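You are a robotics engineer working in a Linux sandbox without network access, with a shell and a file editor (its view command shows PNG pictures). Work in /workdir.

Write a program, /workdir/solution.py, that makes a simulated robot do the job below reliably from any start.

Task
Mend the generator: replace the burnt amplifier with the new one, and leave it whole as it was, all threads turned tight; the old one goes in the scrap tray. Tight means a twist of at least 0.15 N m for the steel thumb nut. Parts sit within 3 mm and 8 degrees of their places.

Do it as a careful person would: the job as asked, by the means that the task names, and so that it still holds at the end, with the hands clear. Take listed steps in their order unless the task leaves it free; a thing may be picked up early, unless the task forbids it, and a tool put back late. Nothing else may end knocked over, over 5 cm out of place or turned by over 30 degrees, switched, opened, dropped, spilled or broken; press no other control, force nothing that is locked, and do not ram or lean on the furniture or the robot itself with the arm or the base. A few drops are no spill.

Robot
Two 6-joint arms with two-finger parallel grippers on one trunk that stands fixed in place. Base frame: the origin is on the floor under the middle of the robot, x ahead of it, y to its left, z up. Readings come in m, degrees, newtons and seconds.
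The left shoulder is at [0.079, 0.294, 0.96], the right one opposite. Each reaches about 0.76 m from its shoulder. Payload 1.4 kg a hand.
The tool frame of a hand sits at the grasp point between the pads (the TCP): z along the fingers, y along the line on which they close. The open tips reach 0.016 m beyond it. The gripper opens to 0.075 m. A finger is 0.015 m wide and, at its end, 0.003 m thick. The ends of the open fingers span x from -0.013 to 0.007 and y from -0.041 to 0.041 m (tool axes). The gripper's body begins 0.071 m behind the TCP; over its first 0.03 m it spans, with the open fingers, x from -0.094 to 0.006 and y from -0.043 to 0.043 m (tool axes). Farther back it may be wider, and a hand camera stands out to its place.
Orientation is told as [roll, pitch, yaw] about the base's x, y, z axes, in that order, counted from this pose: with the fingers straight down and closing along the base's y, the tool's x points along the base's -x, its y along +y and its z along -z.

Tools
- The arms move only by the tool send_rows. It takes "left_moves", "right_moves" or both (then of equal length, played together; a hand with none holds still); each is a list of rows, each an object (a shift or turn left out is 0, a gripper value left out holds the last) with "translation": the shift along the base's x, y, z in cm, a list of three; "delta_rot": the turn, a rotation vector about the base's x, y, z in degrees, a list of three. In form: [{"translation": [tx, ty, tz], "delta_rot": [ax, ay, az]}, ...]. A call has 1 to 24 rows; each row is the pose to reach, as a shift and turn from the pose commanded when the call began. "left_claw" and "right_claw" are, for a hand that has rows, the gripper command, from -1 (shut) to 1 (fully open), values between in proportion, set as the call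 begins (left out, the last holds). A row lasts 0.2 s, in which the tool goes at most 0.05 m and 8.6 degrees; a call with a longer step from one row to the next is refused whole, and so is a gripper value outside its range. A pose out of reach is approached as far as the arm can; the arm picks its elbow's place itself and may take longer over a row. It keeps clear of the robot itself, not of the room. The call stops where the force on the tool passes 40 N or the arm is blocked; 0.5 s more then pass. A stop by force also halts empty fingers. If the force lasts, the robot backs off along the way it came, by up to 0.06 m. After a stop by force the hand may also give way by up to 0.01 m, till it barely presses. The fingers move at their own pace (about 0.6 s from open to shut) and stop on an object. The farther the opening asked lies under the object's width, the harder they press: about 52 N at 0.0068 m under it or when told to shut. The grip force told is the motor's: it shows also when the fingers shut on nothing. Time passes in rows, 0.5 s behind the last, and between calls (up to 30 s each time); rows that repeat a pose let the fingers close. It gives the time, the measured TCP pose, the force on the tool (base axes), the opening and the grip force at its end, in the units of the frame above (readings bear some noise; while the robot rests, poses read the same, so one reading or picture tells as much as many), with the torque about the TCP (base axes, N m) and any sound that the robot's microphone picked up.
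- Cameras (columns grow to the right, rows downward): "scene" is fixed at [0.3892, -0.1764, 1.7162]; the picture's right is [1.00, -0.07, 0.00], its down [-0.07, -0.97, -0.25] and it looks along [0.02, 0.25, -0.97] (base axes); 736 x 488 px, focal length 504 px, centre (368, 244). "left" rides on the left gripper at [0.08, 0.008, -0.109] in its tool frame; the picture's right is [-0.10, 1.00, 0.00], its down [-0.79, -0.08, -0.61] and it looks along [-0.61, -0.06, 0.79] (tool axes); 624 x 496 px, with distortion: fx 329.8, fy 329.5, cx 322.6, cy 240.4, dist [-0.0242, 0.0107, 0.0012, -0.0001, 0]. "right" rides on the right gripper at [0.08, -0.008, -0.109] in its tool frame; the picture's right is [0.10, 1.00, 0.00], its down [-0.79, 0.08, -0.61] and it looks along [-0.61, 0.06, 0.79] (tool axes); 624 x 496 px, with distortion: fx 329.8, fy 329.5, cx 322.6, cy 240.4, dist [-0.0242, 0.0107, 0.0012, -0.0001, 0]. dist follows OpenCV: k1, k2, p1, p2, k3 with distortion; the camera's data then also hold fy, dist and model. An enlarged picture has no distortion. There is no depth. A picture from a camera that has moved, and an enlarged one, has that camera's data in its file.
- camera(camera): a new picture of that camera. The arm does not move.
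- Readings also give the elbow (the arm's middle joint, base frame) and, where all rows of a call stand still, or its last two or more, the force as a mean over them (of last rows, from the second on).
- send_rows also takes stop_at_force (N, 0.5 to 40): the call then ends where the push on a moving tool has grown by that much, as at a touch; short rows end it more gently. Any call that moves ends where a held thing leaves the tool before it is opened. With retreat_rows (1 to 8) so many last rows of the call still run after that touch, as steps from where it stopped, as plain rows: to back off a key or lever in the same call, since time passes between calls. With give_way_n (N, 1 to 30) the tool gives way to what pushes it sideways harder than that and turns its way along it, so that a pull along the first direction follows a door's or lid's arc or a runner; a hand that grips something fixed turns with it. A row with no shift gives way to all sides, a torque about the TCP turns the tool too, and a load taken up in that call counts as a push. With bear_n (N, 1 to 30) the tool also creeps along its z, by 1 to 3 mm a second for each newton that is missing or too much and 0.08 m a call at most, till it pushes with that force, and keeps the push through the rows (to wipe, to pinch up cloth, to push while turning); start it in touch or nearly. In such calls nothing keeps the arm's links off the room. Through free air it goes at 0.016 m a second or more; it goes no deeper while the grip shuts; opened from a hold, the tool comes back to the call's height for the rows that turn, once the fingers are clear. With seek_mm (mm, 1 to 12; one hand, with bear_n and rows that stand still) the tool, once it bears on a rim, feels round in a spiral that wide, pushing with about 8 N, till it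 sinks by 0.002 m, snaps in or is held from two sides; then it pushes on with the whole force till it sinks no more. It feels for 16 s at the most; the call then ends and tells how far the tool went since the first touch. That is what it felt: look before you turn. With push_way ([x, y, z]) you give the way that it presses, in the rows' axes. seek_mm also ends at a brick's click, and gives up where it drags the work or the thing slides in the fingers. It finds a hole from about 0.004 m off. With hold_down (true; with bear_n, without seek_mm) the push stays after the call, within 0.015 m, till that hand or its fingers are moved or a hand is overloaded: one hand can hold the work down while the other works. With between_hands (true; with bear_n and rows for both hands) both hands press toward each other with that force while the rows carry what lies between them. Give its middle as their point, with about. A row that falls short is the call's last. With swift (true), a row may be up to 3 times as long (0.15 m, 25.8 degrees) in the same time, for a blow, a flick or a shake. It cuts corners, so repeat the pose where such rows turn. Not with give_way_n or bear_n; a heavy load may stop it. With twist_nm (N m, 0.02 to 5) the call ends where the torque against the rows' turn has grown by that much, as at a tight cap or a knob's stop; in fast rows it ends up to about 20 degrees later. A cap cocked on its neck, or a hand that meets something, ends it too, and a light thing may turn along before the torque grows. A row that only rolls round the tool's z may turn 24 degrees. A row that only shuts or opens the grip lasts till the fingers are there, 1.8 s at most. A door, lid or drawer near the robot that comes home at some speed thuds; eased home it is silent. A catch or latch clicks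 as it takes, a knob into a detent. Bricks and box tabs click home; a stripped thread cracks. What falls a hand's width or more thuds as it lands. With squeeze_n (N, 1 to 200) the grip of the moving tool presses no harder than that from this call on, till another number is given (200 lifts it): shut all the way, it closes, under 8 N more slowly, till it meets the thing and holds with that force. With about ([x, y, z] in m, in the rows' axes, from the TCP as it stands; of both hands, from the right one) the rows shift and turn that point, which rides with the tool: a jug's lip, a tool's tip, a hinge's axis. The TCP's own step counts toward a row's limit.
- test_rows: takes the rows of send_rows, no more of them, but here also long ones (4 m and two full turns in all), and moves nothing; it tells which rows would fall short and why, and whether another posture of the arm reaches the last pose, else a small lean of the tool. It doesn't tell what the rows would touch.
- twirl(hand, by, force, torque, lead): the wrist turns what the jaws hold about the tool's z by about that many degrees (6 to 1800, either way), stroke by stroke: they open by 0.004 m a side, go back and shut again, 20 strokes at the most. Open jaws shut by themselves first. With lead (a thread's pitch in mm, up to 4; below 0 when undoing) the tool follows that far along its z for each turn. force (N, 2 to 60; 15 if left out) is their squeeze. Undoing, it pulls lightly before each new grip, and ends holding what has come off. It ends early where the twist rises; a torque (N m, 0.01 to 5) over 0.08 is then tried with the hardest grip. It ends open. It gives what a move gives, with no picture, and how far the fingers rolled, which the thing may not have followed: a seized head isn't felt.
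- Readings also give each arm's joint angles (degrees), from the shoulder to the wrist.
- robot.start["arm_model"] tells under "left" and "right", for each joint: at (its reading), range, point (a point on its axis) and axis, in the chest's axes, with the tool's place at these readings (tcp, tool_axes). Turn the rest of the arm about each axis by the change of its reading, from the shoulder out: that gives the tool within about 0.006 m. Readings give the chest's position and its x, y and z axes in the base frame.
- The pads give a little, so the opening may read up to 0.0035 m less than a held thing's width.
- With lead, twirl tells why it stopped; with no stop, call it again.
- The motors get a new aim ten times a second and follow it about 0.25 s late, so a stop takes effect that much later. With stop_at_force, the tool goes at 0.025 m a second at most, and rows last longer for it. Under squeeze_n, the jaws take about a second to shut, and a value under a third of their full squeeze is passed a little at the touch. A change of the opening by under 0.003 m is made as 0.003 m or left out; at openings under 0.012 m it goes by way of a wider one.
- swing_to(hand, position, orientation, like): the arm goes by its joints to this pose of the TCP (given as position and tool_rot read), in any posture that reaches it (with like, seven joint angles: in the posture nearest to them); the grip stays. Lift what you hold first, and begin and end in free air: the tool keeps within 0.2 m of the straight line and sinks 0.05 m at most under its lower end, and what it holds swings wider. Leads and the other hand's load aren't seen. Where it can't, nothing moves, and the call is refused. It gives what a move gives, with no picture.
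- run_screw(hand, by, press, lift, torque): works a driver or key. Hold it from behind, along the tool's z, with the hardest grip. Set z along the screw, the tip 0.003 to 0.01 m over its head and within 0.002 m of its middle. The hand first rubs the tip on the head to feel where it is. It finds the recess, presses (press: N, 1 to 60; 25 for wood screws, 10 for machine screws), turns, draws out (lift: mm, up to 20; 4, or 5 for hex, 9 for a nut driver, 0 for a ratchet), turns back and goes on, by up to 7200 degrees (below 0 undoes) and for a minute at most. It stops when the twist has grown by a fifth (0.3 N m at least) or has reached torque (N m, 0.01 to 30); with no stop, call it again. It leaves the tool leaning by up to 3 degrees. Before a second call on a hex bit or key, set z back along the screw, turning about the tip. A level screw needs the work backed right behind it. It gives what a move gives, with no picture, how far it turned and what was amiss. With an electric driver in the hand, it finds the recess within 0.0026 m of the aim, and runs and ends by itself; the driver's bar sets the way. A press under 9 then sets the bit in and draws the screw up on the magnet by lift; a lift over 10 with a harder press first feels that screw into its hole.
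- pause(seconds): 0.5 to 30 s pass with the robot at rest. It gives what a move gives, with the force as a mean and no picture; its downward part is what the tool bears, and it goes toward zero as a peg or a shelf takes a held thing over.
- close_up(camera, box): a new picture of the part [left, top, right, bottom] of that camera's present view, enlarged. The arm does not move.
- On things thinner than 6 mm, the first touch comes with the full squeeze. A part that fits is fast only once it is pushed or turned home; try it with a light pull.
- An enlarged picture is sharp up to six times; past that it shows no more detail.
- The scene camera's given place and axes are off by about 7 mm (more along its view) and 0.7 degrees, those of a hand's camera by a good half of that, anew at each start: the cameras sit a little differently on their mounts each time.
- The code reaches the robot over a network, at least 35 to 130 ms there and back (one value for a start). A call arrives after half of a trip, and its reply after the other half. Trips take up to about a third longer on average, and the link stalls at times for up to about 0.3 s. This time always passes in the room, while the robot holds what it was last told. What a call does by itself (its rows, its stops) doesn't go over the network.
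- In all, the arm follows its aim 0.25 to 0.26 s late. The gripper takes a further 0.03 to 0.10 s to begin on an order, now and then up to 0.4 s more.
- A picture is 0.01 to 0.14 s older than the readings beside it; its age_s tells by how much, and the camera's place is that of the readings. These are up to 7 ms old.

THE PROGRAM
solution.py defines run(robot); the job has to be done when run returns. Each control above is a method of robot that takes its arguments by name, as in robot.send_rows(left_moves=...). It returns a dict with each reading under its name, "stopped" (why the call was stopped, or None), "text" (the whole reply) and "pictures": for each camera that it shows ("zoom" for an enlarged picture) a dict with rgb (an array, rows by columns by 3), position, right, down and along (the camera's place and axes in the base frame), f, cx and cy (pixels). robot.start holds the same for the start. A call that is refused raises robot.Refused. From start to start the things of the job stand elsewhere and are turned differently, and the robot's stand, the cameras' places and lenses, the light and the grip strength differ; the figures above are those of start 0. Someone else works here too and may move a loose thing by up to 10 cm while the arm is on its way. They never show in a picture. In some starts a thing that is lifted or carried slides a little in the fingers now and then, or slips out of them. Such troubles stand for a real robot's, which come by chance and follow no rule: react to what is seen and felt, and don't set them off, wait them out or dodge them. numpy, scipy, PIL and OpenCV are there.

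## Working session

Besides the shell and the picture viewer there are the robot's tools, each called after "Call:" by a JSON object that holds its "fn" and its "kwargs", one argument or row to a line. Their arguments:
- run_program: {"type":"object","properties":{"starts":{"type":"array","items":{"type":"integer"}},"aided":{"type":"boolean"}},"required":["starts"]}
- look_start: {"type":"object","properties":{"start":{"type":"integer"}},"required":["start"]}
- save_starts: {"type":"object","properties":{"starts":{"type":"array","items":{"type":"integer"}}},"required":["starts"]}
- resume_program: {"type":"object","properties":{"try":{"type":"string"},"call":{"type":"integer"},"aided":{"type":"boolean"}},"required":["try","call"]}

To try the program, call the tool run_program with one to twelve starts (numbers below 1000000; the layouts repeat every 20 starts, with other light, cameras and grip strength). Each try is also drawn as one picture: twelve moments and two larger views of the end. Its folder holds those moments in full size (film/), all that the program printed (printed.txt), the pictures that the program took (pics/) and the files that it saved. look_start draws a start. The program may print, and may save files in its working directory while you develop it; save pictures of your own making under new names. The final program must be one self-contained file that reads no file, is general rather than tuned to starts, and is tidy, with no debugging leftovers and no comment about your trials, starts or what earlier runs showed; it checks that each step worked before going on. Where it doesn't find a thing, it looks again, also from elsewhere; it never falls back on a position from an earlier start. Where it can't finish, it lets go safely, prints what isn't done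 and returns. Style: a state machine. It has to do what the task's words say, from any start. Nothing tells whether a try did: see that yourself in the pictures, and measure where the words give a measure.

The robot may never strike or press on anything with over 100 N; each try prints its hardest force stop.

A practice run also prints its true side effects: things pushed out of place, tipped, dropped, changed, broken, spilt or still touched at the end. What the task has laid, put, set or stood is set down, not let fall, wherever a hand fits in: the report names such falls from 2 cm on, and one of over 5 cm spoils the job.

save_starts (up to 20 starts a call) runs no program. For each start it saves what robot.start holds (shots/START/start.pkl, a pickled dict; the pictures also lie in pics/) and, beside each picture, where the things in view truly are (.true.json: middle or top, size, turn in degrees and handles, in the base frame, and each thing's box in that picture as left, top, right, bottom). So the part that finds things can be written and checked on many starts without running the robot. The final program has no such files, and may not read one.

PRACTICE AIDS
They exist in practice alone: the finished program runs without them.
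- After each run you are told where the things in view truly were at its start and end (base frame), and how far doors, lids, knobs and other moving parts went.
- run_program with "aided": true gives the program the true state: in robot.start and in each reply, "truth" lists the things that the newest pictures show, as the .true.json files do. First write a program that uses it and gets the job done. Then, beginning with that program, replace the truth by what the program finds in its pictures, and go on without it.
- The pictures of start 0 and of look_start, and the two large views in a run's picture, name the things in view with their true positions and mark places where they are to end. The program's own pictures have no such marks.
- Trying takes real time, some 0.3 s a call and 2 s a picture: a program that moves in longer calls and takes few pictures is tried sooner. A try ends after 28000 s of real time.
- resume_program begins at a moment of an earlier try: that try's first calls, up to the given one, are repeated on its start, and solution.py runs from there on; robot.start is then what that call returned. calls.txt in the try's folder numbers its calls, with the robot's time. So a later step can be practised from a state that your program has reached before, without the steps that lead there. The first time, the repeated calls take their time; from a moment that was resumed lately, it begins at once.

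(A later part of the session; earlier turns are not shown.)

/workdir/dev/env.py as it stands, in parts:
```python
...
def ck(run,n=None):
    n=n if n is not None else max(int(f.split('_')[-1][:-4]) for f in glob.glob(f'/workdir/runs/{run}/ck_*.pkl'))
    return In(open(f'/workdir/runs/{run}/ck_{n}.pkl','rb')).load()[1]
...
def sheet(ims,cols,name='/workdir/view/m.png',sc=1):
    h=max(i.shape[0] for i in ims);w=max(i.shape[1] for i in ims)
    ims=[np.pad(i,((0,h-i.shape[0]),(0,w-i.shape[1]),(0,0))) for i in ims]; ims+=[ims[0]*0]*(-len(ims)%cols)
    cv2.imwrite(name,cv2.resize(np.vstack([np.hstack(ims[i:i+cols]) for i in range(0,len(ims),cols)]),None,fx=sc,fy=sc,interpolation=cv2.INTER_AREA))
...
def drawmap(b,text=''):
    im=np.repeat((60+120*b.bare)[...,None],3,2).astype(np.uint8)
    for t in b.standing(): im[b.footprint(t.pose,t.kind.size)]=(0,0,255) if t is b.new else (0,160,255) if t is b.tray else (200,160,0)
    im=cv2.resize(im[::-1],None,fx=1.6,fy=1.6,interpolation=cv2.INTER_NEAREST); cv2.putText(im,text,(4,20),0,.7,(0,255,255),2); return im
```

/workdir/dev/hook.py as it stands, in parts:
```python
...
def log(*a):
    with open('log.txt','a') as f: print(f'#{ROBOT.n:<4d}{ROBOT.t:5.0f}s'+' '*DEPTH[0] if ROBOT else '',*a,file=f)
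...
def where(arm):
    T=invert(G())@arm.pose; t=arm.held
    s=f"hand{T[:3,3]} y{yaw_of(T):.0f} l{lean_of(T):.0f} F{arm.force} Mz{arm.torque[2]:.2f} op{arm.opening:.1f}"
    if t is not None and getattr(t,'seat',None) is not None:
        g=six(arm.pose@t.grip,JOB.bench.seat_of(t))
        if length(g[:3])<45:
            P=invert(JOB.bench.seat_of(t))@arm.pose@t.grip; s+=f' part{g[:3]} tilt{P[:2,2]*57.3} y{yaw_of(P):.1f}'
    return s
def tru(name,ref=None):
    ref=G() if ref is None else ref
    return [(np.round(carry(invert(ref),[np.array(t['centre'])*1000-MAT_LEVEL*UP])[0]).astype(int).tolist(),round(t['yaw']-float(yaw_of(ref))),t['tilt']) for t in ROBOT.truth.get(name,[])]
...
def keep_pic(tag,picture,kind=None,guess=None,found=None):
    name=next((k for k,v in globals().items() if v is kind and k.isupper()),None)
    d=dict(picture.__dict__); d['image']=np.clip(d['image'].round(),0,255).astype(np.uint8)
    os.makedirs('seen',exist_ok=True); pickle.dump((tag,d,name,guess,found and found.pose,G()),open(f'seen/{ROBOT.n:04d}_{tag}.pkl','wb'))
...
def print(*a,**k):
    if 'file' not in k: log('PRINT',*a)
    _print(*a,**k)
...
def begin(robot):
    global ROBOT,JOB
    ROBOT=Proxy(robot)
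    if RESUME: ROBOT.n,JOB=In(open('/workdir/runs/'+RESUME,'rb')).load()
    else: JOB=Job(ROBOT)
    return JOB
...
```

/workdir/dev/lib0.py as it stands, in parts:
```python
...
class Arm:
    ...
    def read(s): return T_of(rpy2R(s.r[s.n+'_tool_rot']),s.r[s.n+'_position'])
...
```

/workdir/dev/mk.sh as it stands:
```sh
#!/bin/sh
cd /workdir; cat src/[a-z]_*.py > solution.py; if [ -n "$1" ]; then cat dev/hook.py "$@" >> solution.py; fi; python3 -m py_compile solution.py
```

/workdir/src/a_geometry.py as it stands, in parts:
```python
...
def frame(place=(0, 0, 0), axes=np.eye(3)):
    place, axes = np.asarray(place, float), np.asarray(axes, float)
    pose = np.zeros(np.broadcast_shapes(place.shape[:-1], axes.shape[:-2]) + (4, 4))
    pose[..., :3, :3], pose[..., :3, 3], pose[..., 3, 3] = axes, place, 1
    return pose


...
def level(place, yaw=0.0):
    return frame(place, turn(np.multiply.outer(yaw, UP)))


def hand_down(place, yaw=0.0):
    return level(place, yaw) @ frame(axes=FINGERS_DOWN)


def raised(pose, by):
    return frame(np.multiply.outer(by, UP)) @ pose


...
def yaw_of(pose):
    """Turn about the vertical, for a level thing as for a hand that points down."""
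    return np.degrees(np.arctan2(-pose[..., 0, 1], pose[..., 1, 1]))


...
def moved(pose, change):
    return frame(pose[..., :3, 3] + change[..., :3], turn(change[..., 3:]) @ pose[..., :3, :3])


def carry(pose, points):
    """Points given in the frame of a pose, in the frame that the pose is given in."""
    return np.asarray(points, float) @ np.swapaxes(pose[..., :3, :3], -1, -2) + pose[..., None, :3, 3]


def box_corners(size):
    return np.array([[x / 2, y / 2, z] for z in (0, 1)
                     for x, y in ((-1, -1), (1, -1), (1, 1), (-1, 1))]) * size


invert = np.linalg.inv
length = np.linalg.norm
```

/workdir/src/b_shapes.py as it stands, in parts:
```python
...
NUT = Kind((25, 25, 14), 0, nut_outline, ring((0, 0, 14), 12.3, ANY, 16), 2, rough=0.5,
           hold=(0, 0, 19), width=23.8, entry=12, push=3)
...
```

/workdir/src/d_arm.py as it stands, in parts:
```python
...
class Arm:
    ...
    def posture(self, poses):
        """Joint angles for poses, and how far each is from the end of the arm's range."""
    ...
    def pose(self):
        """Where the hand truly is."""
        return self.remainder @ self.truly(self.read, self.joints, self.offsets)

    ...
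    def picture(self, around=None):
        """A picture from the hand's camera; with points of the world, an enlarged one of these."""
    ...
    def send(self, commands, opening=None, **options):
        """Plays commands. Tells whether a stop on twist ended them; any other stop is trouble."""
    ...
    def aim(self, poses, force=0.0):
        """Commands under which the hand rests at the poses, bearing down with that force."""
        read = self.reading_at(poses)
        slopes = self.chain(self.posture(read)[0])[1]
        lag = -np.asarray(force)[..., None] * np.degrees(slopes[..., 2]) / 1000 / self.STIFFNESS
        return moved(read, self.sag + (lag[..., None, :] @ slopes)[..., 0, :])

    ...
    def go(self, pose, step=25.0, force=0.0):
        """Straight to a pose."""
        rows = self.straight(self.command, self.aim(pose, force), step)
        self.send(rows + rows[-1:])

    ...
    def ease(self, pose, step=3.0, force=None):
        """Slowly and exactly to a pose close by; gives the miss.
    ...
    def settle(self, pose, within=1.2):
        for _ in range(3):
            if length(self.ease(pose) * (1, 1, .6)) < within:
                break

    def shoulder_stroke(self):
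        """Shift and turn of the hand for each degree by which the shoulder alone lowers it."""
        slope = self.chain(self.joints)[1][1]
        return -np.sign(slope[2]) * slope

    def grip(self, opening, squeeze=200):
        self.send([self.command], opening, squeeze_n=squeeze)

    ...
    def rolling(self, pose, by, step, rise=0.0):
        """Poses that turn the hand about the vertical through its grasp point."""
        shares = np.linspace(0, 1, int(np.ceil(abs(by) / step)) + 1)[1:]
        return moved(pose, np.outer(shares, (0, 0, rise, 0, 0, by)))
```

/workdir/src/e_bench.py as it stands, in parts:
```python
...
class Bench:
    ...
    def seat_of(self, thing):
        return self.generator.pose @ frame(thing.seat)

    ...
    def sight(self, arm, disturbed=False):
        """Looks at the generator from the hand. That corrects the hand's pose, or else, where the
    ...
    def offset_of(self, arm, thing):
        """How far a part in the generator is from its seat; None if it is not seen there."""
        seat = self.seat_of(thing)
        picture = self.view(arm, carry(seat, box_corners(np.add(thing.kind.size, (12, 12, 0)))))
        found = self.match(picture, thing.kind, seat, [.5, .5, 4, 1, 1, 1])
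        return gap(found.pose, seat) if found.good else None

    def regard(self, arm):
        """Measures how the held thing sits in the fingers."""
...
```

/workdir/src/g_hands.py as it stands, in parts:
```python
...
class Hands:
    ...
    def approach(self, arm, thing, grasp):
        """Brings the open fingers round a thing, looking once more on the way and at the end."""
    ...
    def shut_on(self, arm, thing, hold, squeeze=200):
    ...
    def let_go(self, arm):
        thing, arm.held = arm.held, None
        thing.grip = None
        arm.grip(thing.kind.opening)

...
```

```bash
cd /workdir; echo --- 19; cut -c1-150 runs/018_start19/log.txt | sed -n 9,30p; echo --- 0; cut -c1-170 runs/018_start0/log.txt | sed -n '9,200p' | grep -v "shut_on\|sight" | awk 'NR<62 || NR>100'
python3 - <<'E'
exec(open('/workdir/dev/env.py').read())
sheet([drawmap(ck(f'018_start{s}').bench,str(s)) for s in (0,2,6,19)],4)
E
```

```text
--- 19
#16     23s measure: new amplifier True m=0.88 s=1.00 G[ -93.3 -104.    -0.1   -0.2   -0.3   15.1] d[ 1.   0.6 -0.1]
#22     32s ===== DRAW_NEAR
#22     32s shift_generator G[-126   -7    0]y0l0 10
#22     32s  taking: left yaw90 lean0
#23     37s  send: hand[ 0.5 13.7 81.5] y90 l0 F[0.5 0.2 0.3] Mz0.01 op65.0
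#24     37s  sight l surprise [ 0.3  1.6  1.4  0.2 -0.1 -0.3] 
#25     41s  send: hand[-0.2 12.9 57.5] y90 l0 F[ 1.  -0.9 -0.2] Mz-0.02 op65.0
#26     41s  sight l surprise [ 0.8  1.8 -0.2 -0.1  0.1  0.2] 
#27     44s  send: hand[-1.5 12.4 57.5] y90 l0 F[0.1 0.8 0.1] Mz-0.03 op65.0
#28     46s  send: hand[-0.5 13.5 58.2] y90 l0 F[2.1 0.  0.1] Mz0.00 op65.0
#29     48s  send: hand[-0.5 13.3 58. ] y90 l0 F[ 0.  -0.4 -0.2] Mz0.05 op46.6
#29     48s  shut_on: hand[-0.5 13.3 58. ] y90 l0 F[ 0.  -0.4 -0.2] Mz0.05 op46.6
#30     52s  send: hand[-0.8 14.5 62.2] y90 l1 F[  3.6  -2.2 -13.5] Mz0.01 op46.6
#32     60s  send: hand[-127.3    8.1   64.6] y90 l1 F[  1.1  -0.6 -13.3] Mz0.03 op46.6
#33     63s  send: hand[-125.7    6.9   57.7] y90 l1 F[  1.1  -0.2 -10.3] Mz0.02 op46.6
#34     66s  send: hand[-125.2    7.8   56.5] y90 l1 F[-1.3  0.7 -0.4] Mz0.02 op46.6
#35     67s  send: hand[ 0.2 12.5 56.6] y90 l1 F[-0.9  0.2 -1.2] Mz0.02 op64.6
#36     68s  send: hand[-2.3 11.9 92.5] y90 l1 F[-0.4 -0.3 -1.5] Mz-0.02 op64.6
#37     68s  sight l surprise [-0.6 -0.   1.5  0.  -0.4  0. ] 
#37     68s ===== PULL_KNOBS
#37     68s take pitch knob
#37     68s  taking: left yaw45 lean0
--- 0
#14     18s measure: new amplifier False m=0.25 s=1.00 G[197.4 -48.3   1.5  -0.   -0.   71.3] d[-0.5  2.4  1.5]
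#15     18s measure: new amplifier False m=1.00 s=0.10 G[159.5  75.4   0.9   0.1   0.1  80.3] d[4.9 1.1 0.9]
#18     24s measure: new amplifier True m=0.86 s=1.00 G[162.9  75.6   0.3  -0.3  -0.1  79.6] d[-1.6  1.9  0.3]
#24     32s ===== DRAW_NEAR
#24     32s shift_generator G[-23  -6   0]y-0l0 10
#24     32s  taking: left yaw90 lean0
#25     38s  send: hand[-0.4 11.3 79.7] y90 l0 F[-1.6  0.3  0.1] Mz0.01 op65.0
#27     42s  send: hand[-0.7 13.  58. ] y90 l0 F[ 0.  -0.8  0.2] Mz0.00 op65.0
#29     44s  send: hand[-0.1 13.8 58.3] y90 l0 F[ 0.2 -0.6 -0.2] Mz0.05 op46.7
#30     48s  send: hand[-1.8 13.6 63. ] y90 l1 F[  5.9  -1.9 -13.3] Mz0.06 op46.7
#31     52s  send: hand[-24.7   6.2  61.2] y90 l1 F[  0.   -0.1 -13. ] Mz0.00 op46.7
#32     55s  send: hand[-21.9   8.8  59.3] y90 l0 F[ 0.2  0.7 -8.9] Mz-0.01 op46.7
#33     59s  send: hand[-21.5   9.   58.1] y89 l0 F[-1.5  0.3 -0.1] Mz0.01 op46.7
#34     60s  send: hand[ 0.1 13.3 58.1] y90 l0 F[-0.6 -0.4 -0.3] Mz0.00 op64.7
#35     61s  send: hand[-2.9 12.6 90.1] y90 l1 F[-0.5  0.2 -1.3] Mz0.02 op64.7
#36     61s ===== PULL_KNOBS
#36     61s take pitch knob
#36     61s  taking: left yaw45 lean0
#36     61s  taking: left yaw45 lean0
#42     73s  pull_out L
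#43     76s   !! heard: pop
#43     76s lay L G[-13 100   0]y-14l0
#45     79s  regard: True m=1.00 s=1.00 grip[-1.8 -0.2 17.7] tilt[0.4 0.1] moved[ 0.4 -0.3 -0.  -0.1 -0.3  0. ]
#48     85s take volume knob
#48     85s  taking: left yaw-15 lean0
#48     85s  taking: left yaw-15 lean0
#54     97s  pull_out L
#55    101s   !! heard: pop
#55    101s lay L G[-102  -83    0]y46l0
#57    104s  regard: True m=1.00 s=1.00 grip[-0.5 -0.4 19.5] tilt[0.2 0.1] moved[ 0.3 -0.5 -0.3 -0.2 -0.2 -0. ]
#60    110s ===== UNDO_NUTS
#60    110s unscrew left nut
#62    118s  send: hand[-58.5  27.3  81.1] y-95 l0 F[-0.1 -0.3 -0.3] Mz0.00 op41.5
#64    120s  send: hand[-59.   27.   80.1] y-95 l0 F[ 0.1 -0.8 -0.3] Mz0.01 op41.5
#65    124s  send: hand[-57.2  27.7  57.8] y-95 l0 F[-0.4  0.4 -0.5] Mz-0.01 op41.5
#67    126s  send: hand[-57.7  27.6  57. ] y-96 l0 F[-0.6 -1.1 -0.5] Mz0.02 op41.5
#68    128s  send: hand[-58.3  27.5  56.9] y-96 l0 F[ 0.  -0.1  0.3] Mz-0.01 op23.8
#69    132s  send: hand[-57.8  27.1  58. ] y140 l1 F[-0.5 -0.2 -3.4] Mz-0.05 op23.8 part[ 0.5 -1.4  1. ] tilt[0.1 0.6] y139.6
#70    138s  send: hand[-59.2  29.3  57.7] y-95 l0 F[ 1.6 -1.5 -1.4] Mz0.05 op41.8
#71    140s  send: hand[-58.4  28.8  57.4] y-95 l0 F[-1.3  0.4  0.8] Mz-0.01 op23.5
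#72    144s  send: hand[-56.6  26.9  58.6] y140 l1 F[ 1.1  0.  -5. ] Mz-0.03 op23.5 part[ 0.5 -0.5  0.9] tilt[0.1 0.6] y139.9
#73    149s  send: hand[-58.5  28.   58.7] y-96 l0 F[ 0.5  0.1 -0.8] Mz0.00 op41.5
#74    151s  send: hand[-58.1  28.4  58.7] y-96 l0 F[ 1.4 -1.2 -0.2] Mz-0.01 op23.8
#75    155s  send: hand[-57.2  26.9  59.7] y140 l1 F[ 1.7  1.  -5.2] Mz-0.07 op23.8 part[ 0.9 -1.5  1.1] tilt[0.1 0.7] y139.7
#76    160s  send: hand[-58.8  28.3  58.7] y-95 l0 F[ 0.   0.5 -0.5] Mz-0.03 op41.8
#77    162s  send: hand[-58.1  28.   58.3] y-95 l0 F[-0.9  0.4  0.7] Mz0.00 op23.8
#78    166s  send: hand[-56.6  26.6  60. ] y140 l1 F[ 3.2 -0.3 -3.7] Mz-0.06 op23.5 part[ 1.4 -1.6  1.3] tilt[-0.3  0.8] y139.6
#79    172s  send: hand[-58.   28.8  59.6] y-95 l0 F[-0.3  0.3 -0.4] Mz-0.02 op41.5
#80    173s  send: hand[-57.9  28.4  59.6] y-95 l0 F[ 1.7 -0.1 -0.8] Mz0.06 op23.8
#81    178s  send: hand[-56.6  26.5  60.6] y140 l1 F[ 2.2  0.1 -4.6] Mz-0.04 op23.8 part[ 0.9 -1.3  1. ] tilt[-0.1  0.9] y139.7
#82    183s  send: hand[-57.9  28.8  61. ] y-95 l0 F[ 0.6  0.7 -1.5] Mz0.06 op41.8
#83    184s  send: hand[-58.   28.1  61. ] y-95 l0 F[-1.3  0.3 -0.3] Mz-0.05 op23.8
#84    189s  send: hand[-57.1  27.1  62.2] y140 l1 F[ 1.8 -1.1 -5.3] Mz-0.10 op23.8 part[ 0.4 -0.7  1.2] tilt[-0.1  0.6] y139.8
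#85    194s  send: hand[-57.5  28.3  61.2] y-95 l0 F[ 1.1 -0.1 -0.4] Mz0.02 op41.8
#86    196s  send: hand[-58.3  28.9  61. ] y-95 l0 F[-2.1 -0.3 -0.8] Mz0.04 op23.8
#87    200s  send: hand[-56.4  26.3  62.3] y140 l1 F[ 0.7  0.6 -6.2] Mz-0.07 op23.8 part[ 1.5 -1.8  1.2] tilt[-0.2  0.8] y139.7
#88    205s  send: hand[-59.4  28.5  61.4] y-95 l0 F[ 0.1  0.3 -0.1] Mz-0.03 op41.8
#89    207s  send: hand[-58.2  29.3  61.3] y-95 l0 F[ 1.2 -0.3  0.4] Mz-0.01 op23.8
#90    211s  send: hand[-56.4  26.7  62.7] y140 l1 F[ 1.2  0.2 -4.9] Mz-0.07 op23.8 part[ 1.5 -1.4  1.2] tilt[-0.4  0.8] y139.9
#91    216s  send: hand[-59.2  28.   61.7] y-96 l0 F[-1.7  0.8  0.8] Mz-0.03 op41.8
#92    218s  send: hand[-58.3  28.3  61.6] y-95 l0 F[-2.   1.2  0. ] Mz0.00 op23.8
#131   350s  send: hand[57.  27.7 62. ] y-101 l0 F[ 0.1  0.9 -0.3] Mz0.01 op41.8
#132   352s  send: hand[57.9 29.  62.1] y-101 l0 F[-2.8  1.6 -0.2] Mz0.04 op23.5
#133   356s  send: hand[58.7 28.1 63.8] y133 l0 F[ 3.7 -0.4 -4.9] Mz-0.06 op23.5 part[ 1.  -0.2  1.8] tilt[0. 0.] y132.7
#134   361s  send: hand[58.3 28.7 62.5] y-100 l0 F[ 0.3 -0.4 -0.1] Mz0.04 op41.5
#135   363s  send: hand[58.1 27.2 62.1] y-101 l0 F[-1.1 -0.2 -0.1] Mz0.01 op23.8
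#136   367s  send: hand[54.9 31.5 63.4] y132 l1 F[ 1.9  1.7 -3.3] Mz-0.04 op23.2 part[-4.   4.3  0.9] tilt[ 0.9 -0.6] y132.5
#137   372s  send: hand[57.1 28.  63.1] y-100 l0 F[-1.2  1.6 -0.5] Mz0.01 op41.2
#138   374s  send: hand[57.9 28.4 63.5] y-101 l0 F[ 1.9 -1.6  0.8] Mz0.03 op23.8
#139   378s  !! stopped in row 15 (left hand): the held thing left the tool; the commanded pose is now the measured one
#139   378s PRINT Trouble in 'undo the nuts': the left arm stopped: stopped in row 15 (left hand): the held thing left the tool; the commanded pose is now the measured on
#140   382s ===== END
```

View /workdir/view/m.png

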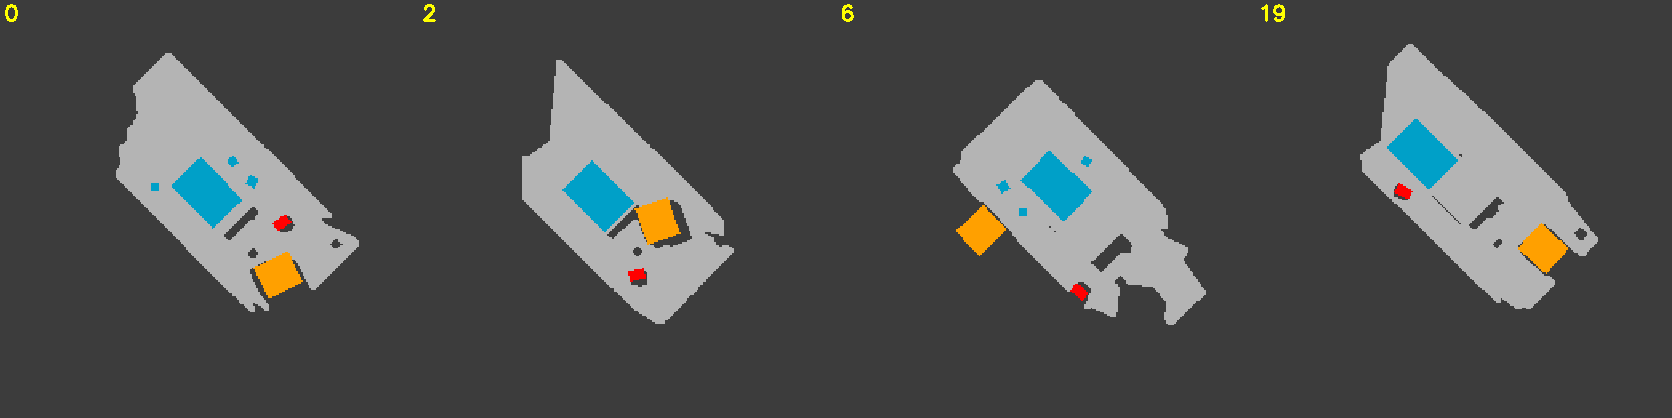

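```bash
cd /workdir && grep -v "shut_on\|sight" runs/018_start0/log.txt | cut -c1-170 | awk -F'[# ]+' '$2>=93 && $2<=110'; echo; grep -v "shut_on\|sight" runs/018_start6/log.txt | cut -c1-170 | grep -B7 -A9 "left the tool; the commanded pose is now the measured one$" ; grep "tray" runs/018_start6/log.txt; python3 - <<'E'
exec(open('/workdir/dev/env.py').read())
a=ck('018_start0').bench.arms[0]; print(a.limits)
for d in (440,460,470,480,490,495,500): print(d,a.posture(hand_down((60+d,300,58),0)))
E
```

```text
#93    222s  send: hand[-57.   26.8  62.6] y140 l1 F[-0.4 -0.2 -4.7] Mz-0.10 op23.8 part[ 1.3 -1.7  0.8] tilt[-0.3  0.9] y140.0
#94    228s  send: hand[-57.7  28.   62.5] y-96 l0 F[ 1.7 -1.6 -1. ] Mz0.01 op41.8
#95    229s  send: hand[-58.5  29.   62.5] y-95 l0 F[-2.6  2.   0. ] Mz0.07 op23.8
#96    234s  send: hand[-55.4  27.   68.6] y140 l1 F[-0.2  0.8 -1.4] Mz-0.02 op23.8 part[ 2.9 -1.3  6.1] tilt[-0.7  0.7] y140.2
#97    235s  send: hand[-51.9  28.4  70.9] y140 l2 F[ 0.6  0.1 -1.4] Mz0.01 op23.8 part[6.9 0.3 8.4] tilt[-1.8  0.4] y140.2
#97    235s lay L G[ 54 101   0]y106l0
#98    239s  !! stopped in row 12 (left hand): the held thing left the tool; the commanded pose is now the measured one
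#98    239s PRINT Trouble in 'undo the nuts': the left arm stopped: stopped in row 12 (left hand): the held thing left the tool; the commanded pose is now the measured on
#98    239s ===== UNDO_NUTS
#99    240s ===== unscrew right nut
#99    240s unscrew right nut
#101   250s  send: hand[57.5 28.9 82.2] y-100 l0 F[-0.5  0.7  0.4] Mz0.01 op41.8
#103   254s  send: hand[58.4 28.1 58.5] y-101 l0 F[ 2.5 -1.3 -0.9] Mz-0.03 op41.8
#105   255s  send: hand[58.3 28.8 58. ] y-101 l0 F[-2.8  1.8  0.2] Mz-0.04 op23.5
#106   259s  send: hand[59.8 26.7 59.4] y133 l1 F[ 3.3 -1.3 -5.6] Mz-0.01 op23.5 part[ 1.6 -1.4  1.2] tilt[0.  0.6] y132.7
#107   265s  send: hand[56.9 28.6 56.2] y-100 l0 F[-0.5  0.8 -0.2] Mz-0.02 op41.5
#108   267s  send: hand[56.6 28.6 57.7] y-100 l0 F[-0.3  0.7  0.2] Mz-0.02 op41.5
#109   270s  send: hand[57.6 28.4 56.2] y-100 l0 F[-0.1  1.6 -0.2] Mz0.02 op41.5
#110   272s  send: hand[58.6 27.8 57.8] y-101 l0 F[ 4.5 -2.2 -0.6] Mz-0.04 op41.5

#145   360s  send: hand[58.5 29.  61.5] y-98 l0 F[-3.3  1.4  0.5] Mz0.01 op24.1
#146   364s  send: hand[59.5 28.9 64.1] y133 l0 F[ 6.2 -1.1 -3.5] Mz-0.09 op24.1 part[1.5 1.  2.3] tilt[-0.2 -0.1] y133.3
#147   369s  send: hand[58.  27.5 60.8] y-98 l0 F[-0.7  0.9 -0.5] Mz-0.03 op41.8
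#148   371s  send: hand[58.5 27.7 60.3] y-98 l0 F[-0.7 -1.2  0.5] Mz0.03 op23.7
#149   375s  send: hand[58.6 29.6 62.4] y134 l0 F[-0.4  1.2 -5.7] Mz-0.03 op23.7 part[0.9 1.3 1.6] tilt[ 0.1 -0.2] y133.6
#150   380s  send: hand[58.7 29.  63.5] y-98 l0 F[ 1.6 -1.5 -0.1] Mz-0.01 op41.4
#151   382s  send: hand[59.3 28.1 63.6] y-98 l0 F[0.3 0.1 0.5] Mz0.01 op23.7
#152   387s  !! stopped in row 17 (left hand): the held thing left the tool; the commanded pose is now the measured one
#152   387s PRINT Trouble in 'undo the nuts': the left arm stopped: stopped in row 17 (left hand): the held thing left the tool; the commanded pose is now the measured on
#152   387s ===== UNDO_NUTS
#153   388s ===== unscrew right nut
#153   388s unscrew right nut
#155   398s  send: hand[61.8 25.6 85.2] y-98 l1 F[ 0.7  0.4 -0.1] Mz0.06 op42.2
#157   402s  send: hand[60.1 26.  59.5] y-98 l1 F[-1.7  0.4  0.3] Mz-0.03 op42.2
#158   405s  send: hand[59.3 26.4 60.1] y-98 l1 F[-1.1  1.7  0. ] Mz0.00 op42.2
#159   407s  send: hand[59.2 26.6 59.6] y-98 l0 F[-1.7  1.3  0.6] Mz0.02 op42.2
#161   410s  send: hand[59.1 26.8 58.1] y-98 l0 F[ 2.8 -1.8 -0.3] Mz-0.04 op42.2
#162   412s  send: hand[59.  28.  57.8] y-98 l0 F[-2.3  1.1  1. ] Mz-0.01 op42.2
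#163   414s  send: hand[58.  27.9 58.3] y-98 l0 F[ 1.2 -1.6 -0.2] Mz0.00 op23.7
#164   417s  !! stopped in row 8 (left hand): the held thing left the tool; the commanded pose is now the measured one
#164   417s PRINT Trouble in 'undo the nuts': the left arm stopped: stopped in row 8 (left hand): the held thing left the tool; the commanded pose is now the measured one
#165   422s ===== END
#12     17s measure: scrap tray False m=0.51 s=0.76 G[237.1 -21.6  -9.3  -1.1   3.1  41.4] d[10.6  4.2 -9.3]
#13     17s measure: scrap tray False m=0.07 s=0.88 G[ 22.7 212.1  -2.1   0.    0.   81.1] d[-4.5  5.7 -2.1]
#14     17s measure: scrap tray False m=0.43 s=0.65 G[-73.4 226.6   1.   -0.1   0.6  90.8] d[4.3 5.  1. ]
#15     17s measure: scrap tray False m=0.07 s=0.95 G[-267.   217.2    1.7    0.1   -0.1   74.1] d[ 8.4 -2.   1.7]
#22     25s measure: scrap tray False m=0.33 s=0.46 G[237.7 -24.4   0.7  -0.    0.   -2.5] d[4.1 1.8 0.7]
#23     25s measure: scrap tray False m=0.40 s=1.00 G[   2.  -190.7   -5.8    1.    -0.7   89.9] d[-9.2 -8.6 -5.8]
#24     25s measure: scrap tray True m=0.67 s=0.73 G[-164.8 -190.3   -5.4    1.    -1.    90. ] d[-9.6 -8.1 -5.4]
[[-148.  -88.    2.  -88.    2. -118.]
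 [ 173.  118.  175.   88.  178.  118.]]
440 (array([-0. , 56.3, 61.8, 61.9, 90. , -0. ]), array(26.1))
460 (array([-0. , 62.6, 49.6, 67.8, 90. , -0. ]), array(20.2))
470 (array([-0. , 66.7, 41.6, 71.7, 90. , -0. ]), array(16.3))
480 (array([-0. , 72.5, 30.1, 77.4, 90. , -0. ]), array(6.1))
490 (array([-0. , 83.5, 10. , 88.3, 90. , -0. ]), array(-90.))
495 (array([-0. , 82.4, 10.4, 87. , 90. , -0. ]), array(-90.))
500 (array([-0. , 70.3, 35. , 73.5, 90. , -0. ]), array(-90.))
```

```bash
cd /workdir && ls runs/018_start6 runs/018_start6/film; sed -n '150,165p' runs/018_start6/calls.txt | cut -c1-200; grep -v "shut_on\|sight" runs/018_start6/log.txt | cut -c1-170 | awk -F'[# ]+' '$2>=108 && $2<=122'; python3 - <<'E'
exec(open('/workdir/dev/env.py').read())
for r,n in (('018_start6',152),('018_start0',98)):
    a=ck(r,n).bench.arms[0]; print(a.opening,a.force,a.torque,a.pose[:3,3])
E
```

```text
runs/018_start6:
calls.txt
ck_0.pkl
ck_112.pkl
ck_152.pkl
ck_153.pkl
ck_165.pkl
ck_33.pkl
ck_48.pkl
ck_71.pkl
film
film.png
log.txt
pics
printed.txt
seen
solution.py

runs/018_start6/film:
00_0s.png
01_18s.png
02_36s.png
03_61s.png
04_90s.png
05_117s.png
06_142s.png
07_188s.png
08_235s.png
09_297s.png
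10_355s.png
11_422s.png
150 380.5 s send_rows
151 382.1 s send_rows
152 386.7 s send_rows
153 387.9 s send_rows
154 393.6 s send_rows
155 398.5 s send_rows
156 398.6 s camera
157 402.3 s send_rows
158 404.7 s send_rows
159 407.2 s send_rows
160 407.3 s camera
161 409.8 s send_rows
162 412.3 s send_rows
163 413.9 s send_rows
164 417.0 s send_rows
165 422.1 s send_rows
#109   248s  regard: True m=0.68 s=0.76 grip[-1.1 -0.  19.4] tilt[ 1.  -0.1] moved[ 0.6 -1.1  3.4 -0.8 -0.6 -0. ]
#112   254s ===== unscrew right nut
#112   254s unscrew right nut
#114   260s  send: hand[57.5 27.6 78.8] y-98 l0 F[-2.9  2.  -0.2] Mz-0.02 op41.4
#116   263s  send: hand[58.1 27.6 78.8] y-98 l0 F[-0.3  0.1  0.1] Mz0.00 op41.4
#117   267s  send: hand[58.6 27.3 58.3] y-98 l0 F[ 1.7 -1.2 -0.6] Mz-0.06 op41.4
#119   269s  send: hand[57.7 28.5 58. ] y-98 l0 F[-0.5  1.3 -0.3] Mz0.05 op23.7
#120   273s  send: hand[58.7 27.8 60.3] y133 l1 F[ 3.1 -1.1 -4.4] Mz-0.06 op23.7 part[ 0.7 -0.3  2.4] tilt[0.  0.5] y133.1
#121   278s  send: hand[57.9 29.5 56.6] y-98 l0 F[ 0.5  0.  -0.2] Mz0.00 op41.8
#122   281s  send: hand[56.7 28.9 56.6] y-98 l0 F[ 2.5 -1.2  0.6] Mz-0.01 op41.8
0.0 [ 4.5 -1.7 -0.8] [ 0.  0. -0.] [491.3 105.4  64.7]
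0.0 [ 0.2 -0.3  0.2] [ 0. -0. -0.] [507.1 119.3  44.5]
```

View /workdir/runs/018_start6/film.png

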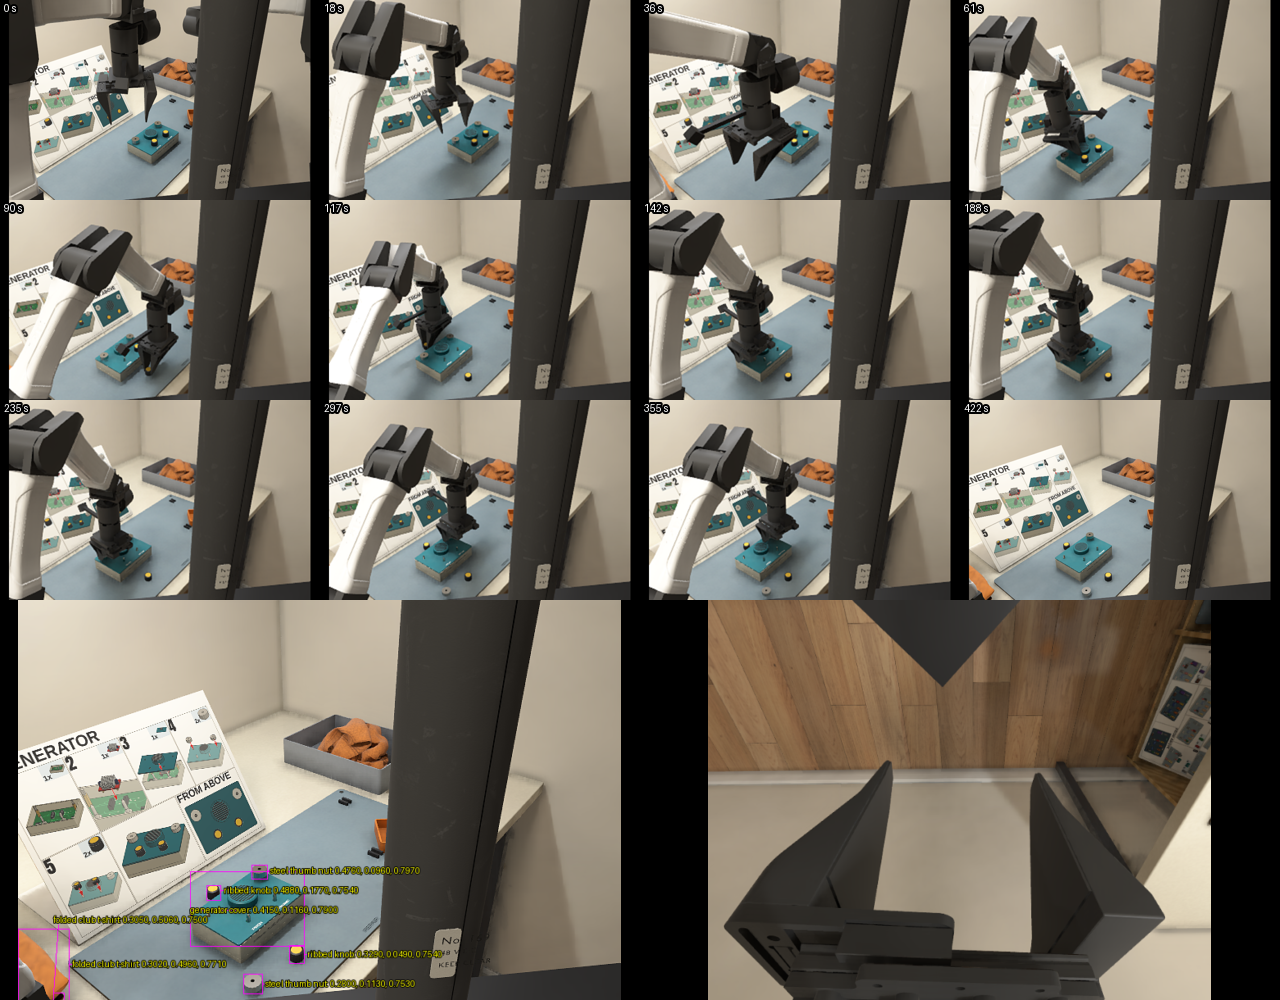

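```bash
cd /workdir && cat > dev/y2.py <<'E'
RESUME='018_start6/ck_152.pkl'
def run(robot):
  try:
    job=begin(robot); B=job.bench; H=job.hands; L=B.arms[0]; nut=B.nuts[1]
    H.let_go(L); L.go(raised(L.pose,25))
    def W(tag): log(tag,where(L),'M',L.torque*100)
    def T(): L.picture(); log('   truth',tru('steel thumb nut'),tru('generator cover'))
    H.approach(L,nut,hand_down((0,0,24),0)); log(B.offset_of(L,nut)); T()
    H.shut_on(L,nut,hand_down(NUT.hold)); nut.grip=nut.grip@frame((0,0,5)); W('shut'); K=L.pose
    for f in (2,4,6,9):
        L.ease(K,3,-f); W(f'pull{f}')
        if L.pose[2,3]>K[2,3]+4: break
    else:
        L.ease(K,3,0); P=K
        for k in range(8):
            P=L.rolling(P,4,4)[-1]; L.send([L.aim(P)]*2); W('ccw')
        T()
        for f in (3,6,9):
            L.ease(P,3,-f); W(f'pull{f}')
            if L.pose[2,3]>K[2,3]+4: break
    T()
    L.settle(raised(K,20)); B.sight(L); B.regard(L); W('up')
    keep_pic('stud',L.picture(carry(B.seat_of(nut),box_corners((40,40,35)))))
    at=lambda h,o=(0,0,0):raised(B.generator.pose@frame(o)@frame(nut.seat)@level((0,0,0),yaw_of(invert(B.generator.pose)@L.pose@nut.grip)),h)@invert(nut.grip)
    nut.fitted=False
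    for off in ((1.5,0,0),(0,0,0)):
        S=L.shoulder_stroke()
        for _ in range(3):
            st=frame(3*S[:3]/S[2])@at(12,off); L.ease(st); B.sight(L)
            if length((st-L.pose)[:2,3])<.5: break
        W(f'aligned {off}'); c=L.command
        for a in ((.5,1,1),(1.5,2,2),(2.5,3,3)):
            L.send(moved(c,np.outer(a,S))); W('  tap')
        B.sight(L); W('  seen'); T()
        L.ease(at(5),2,3); W('  push3'); T()
        if off[0]: L.ease(at(20),3,-1); W('  up')
    P=L.pose
    for k in range(4):
        Q=L.rolling(P,-25,12); P=Q[-1]; L.send(list(L.aim(Q,3))); W('cw')
    T(); L.ease(P,3,-5); W('pull5'); T()
  except Exception: log(traceback.format_exc())
E
dev/mk.sh dev/y2.py
```

```text
(no output)
```

Call:
{"fn": "resume_program", "kwargs": {
  "try": "018_start6",
  "call": 152,
  "aided": true
}}

```text
start 6: the program ran to its end; ended at 464 s after 52 calls; force stops 0; side effects: tg case was pushed out of place; tg nut2 is still touched; picture: runs/019_start6/film.png
truly, at the start (base frame, m): generator cover middle [0.477, 0.018, 0.79], turned -45.0 degrees; amplifier middle [0.474, -0.141, 0.756], turned -130.0 degrees; steel thumb nut middle [0.456, 0.078, 0.792], turned -45.0 degrees; steel thumb nut middle [0.538, -0.004, 0.792], turned -45.0 degrees; ribbed knob middle [0.436, 0.019, 0.794], turned -45.0 degrees; ribbed knob middle [0.479, -0.023, 0.794], turned -45.0 degrees; scrap tray top [0.615, -0.181, 0.75], turned -94.0 degrees; generator case middle [0.477, 0.018, 0.771], turned -45.0 degrees; repair work board middle [0.491, 0.032, 0.747], turned -45.0 degrees; scrap tray middle [0.615, -0.181, 0.758], turned 86.0 degrees; generator leaflet middle [0.614, 0.296, 0.873], turned -44.0 degrees
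truly, at the end (base frame, m): generator cover middle [0.415, 0.116, 0.791], turned -44.0 degrees; amplifier middle [0.474, -0.141, 0.756], turned -130.0 degrees; steel thumb nut middle [0.28, 0.113, 0.753], turned -6.0 degrees; steel thumb nut middle [0.476, 0.096, 0.797], turned -83.0 degrees; ribbed knob middle [0.329, 0.049, 0.754], turned -89.0 degrees; ribbed knob middle [0.488, 0.177, 0.754], turned -30.0 degrees; generator case middle [0.415, 0.116, 0.772], turned -43.0 degrees; repair work board middle [0.491, 0.032, 0.747], turned -45.0 degrees; generator leaflet middle [0.614, 0.296, 0.873], turned -44.0 degrees; scrap tray middle [0.615, -0.181, 0.758], turned 86.0 degrees
```

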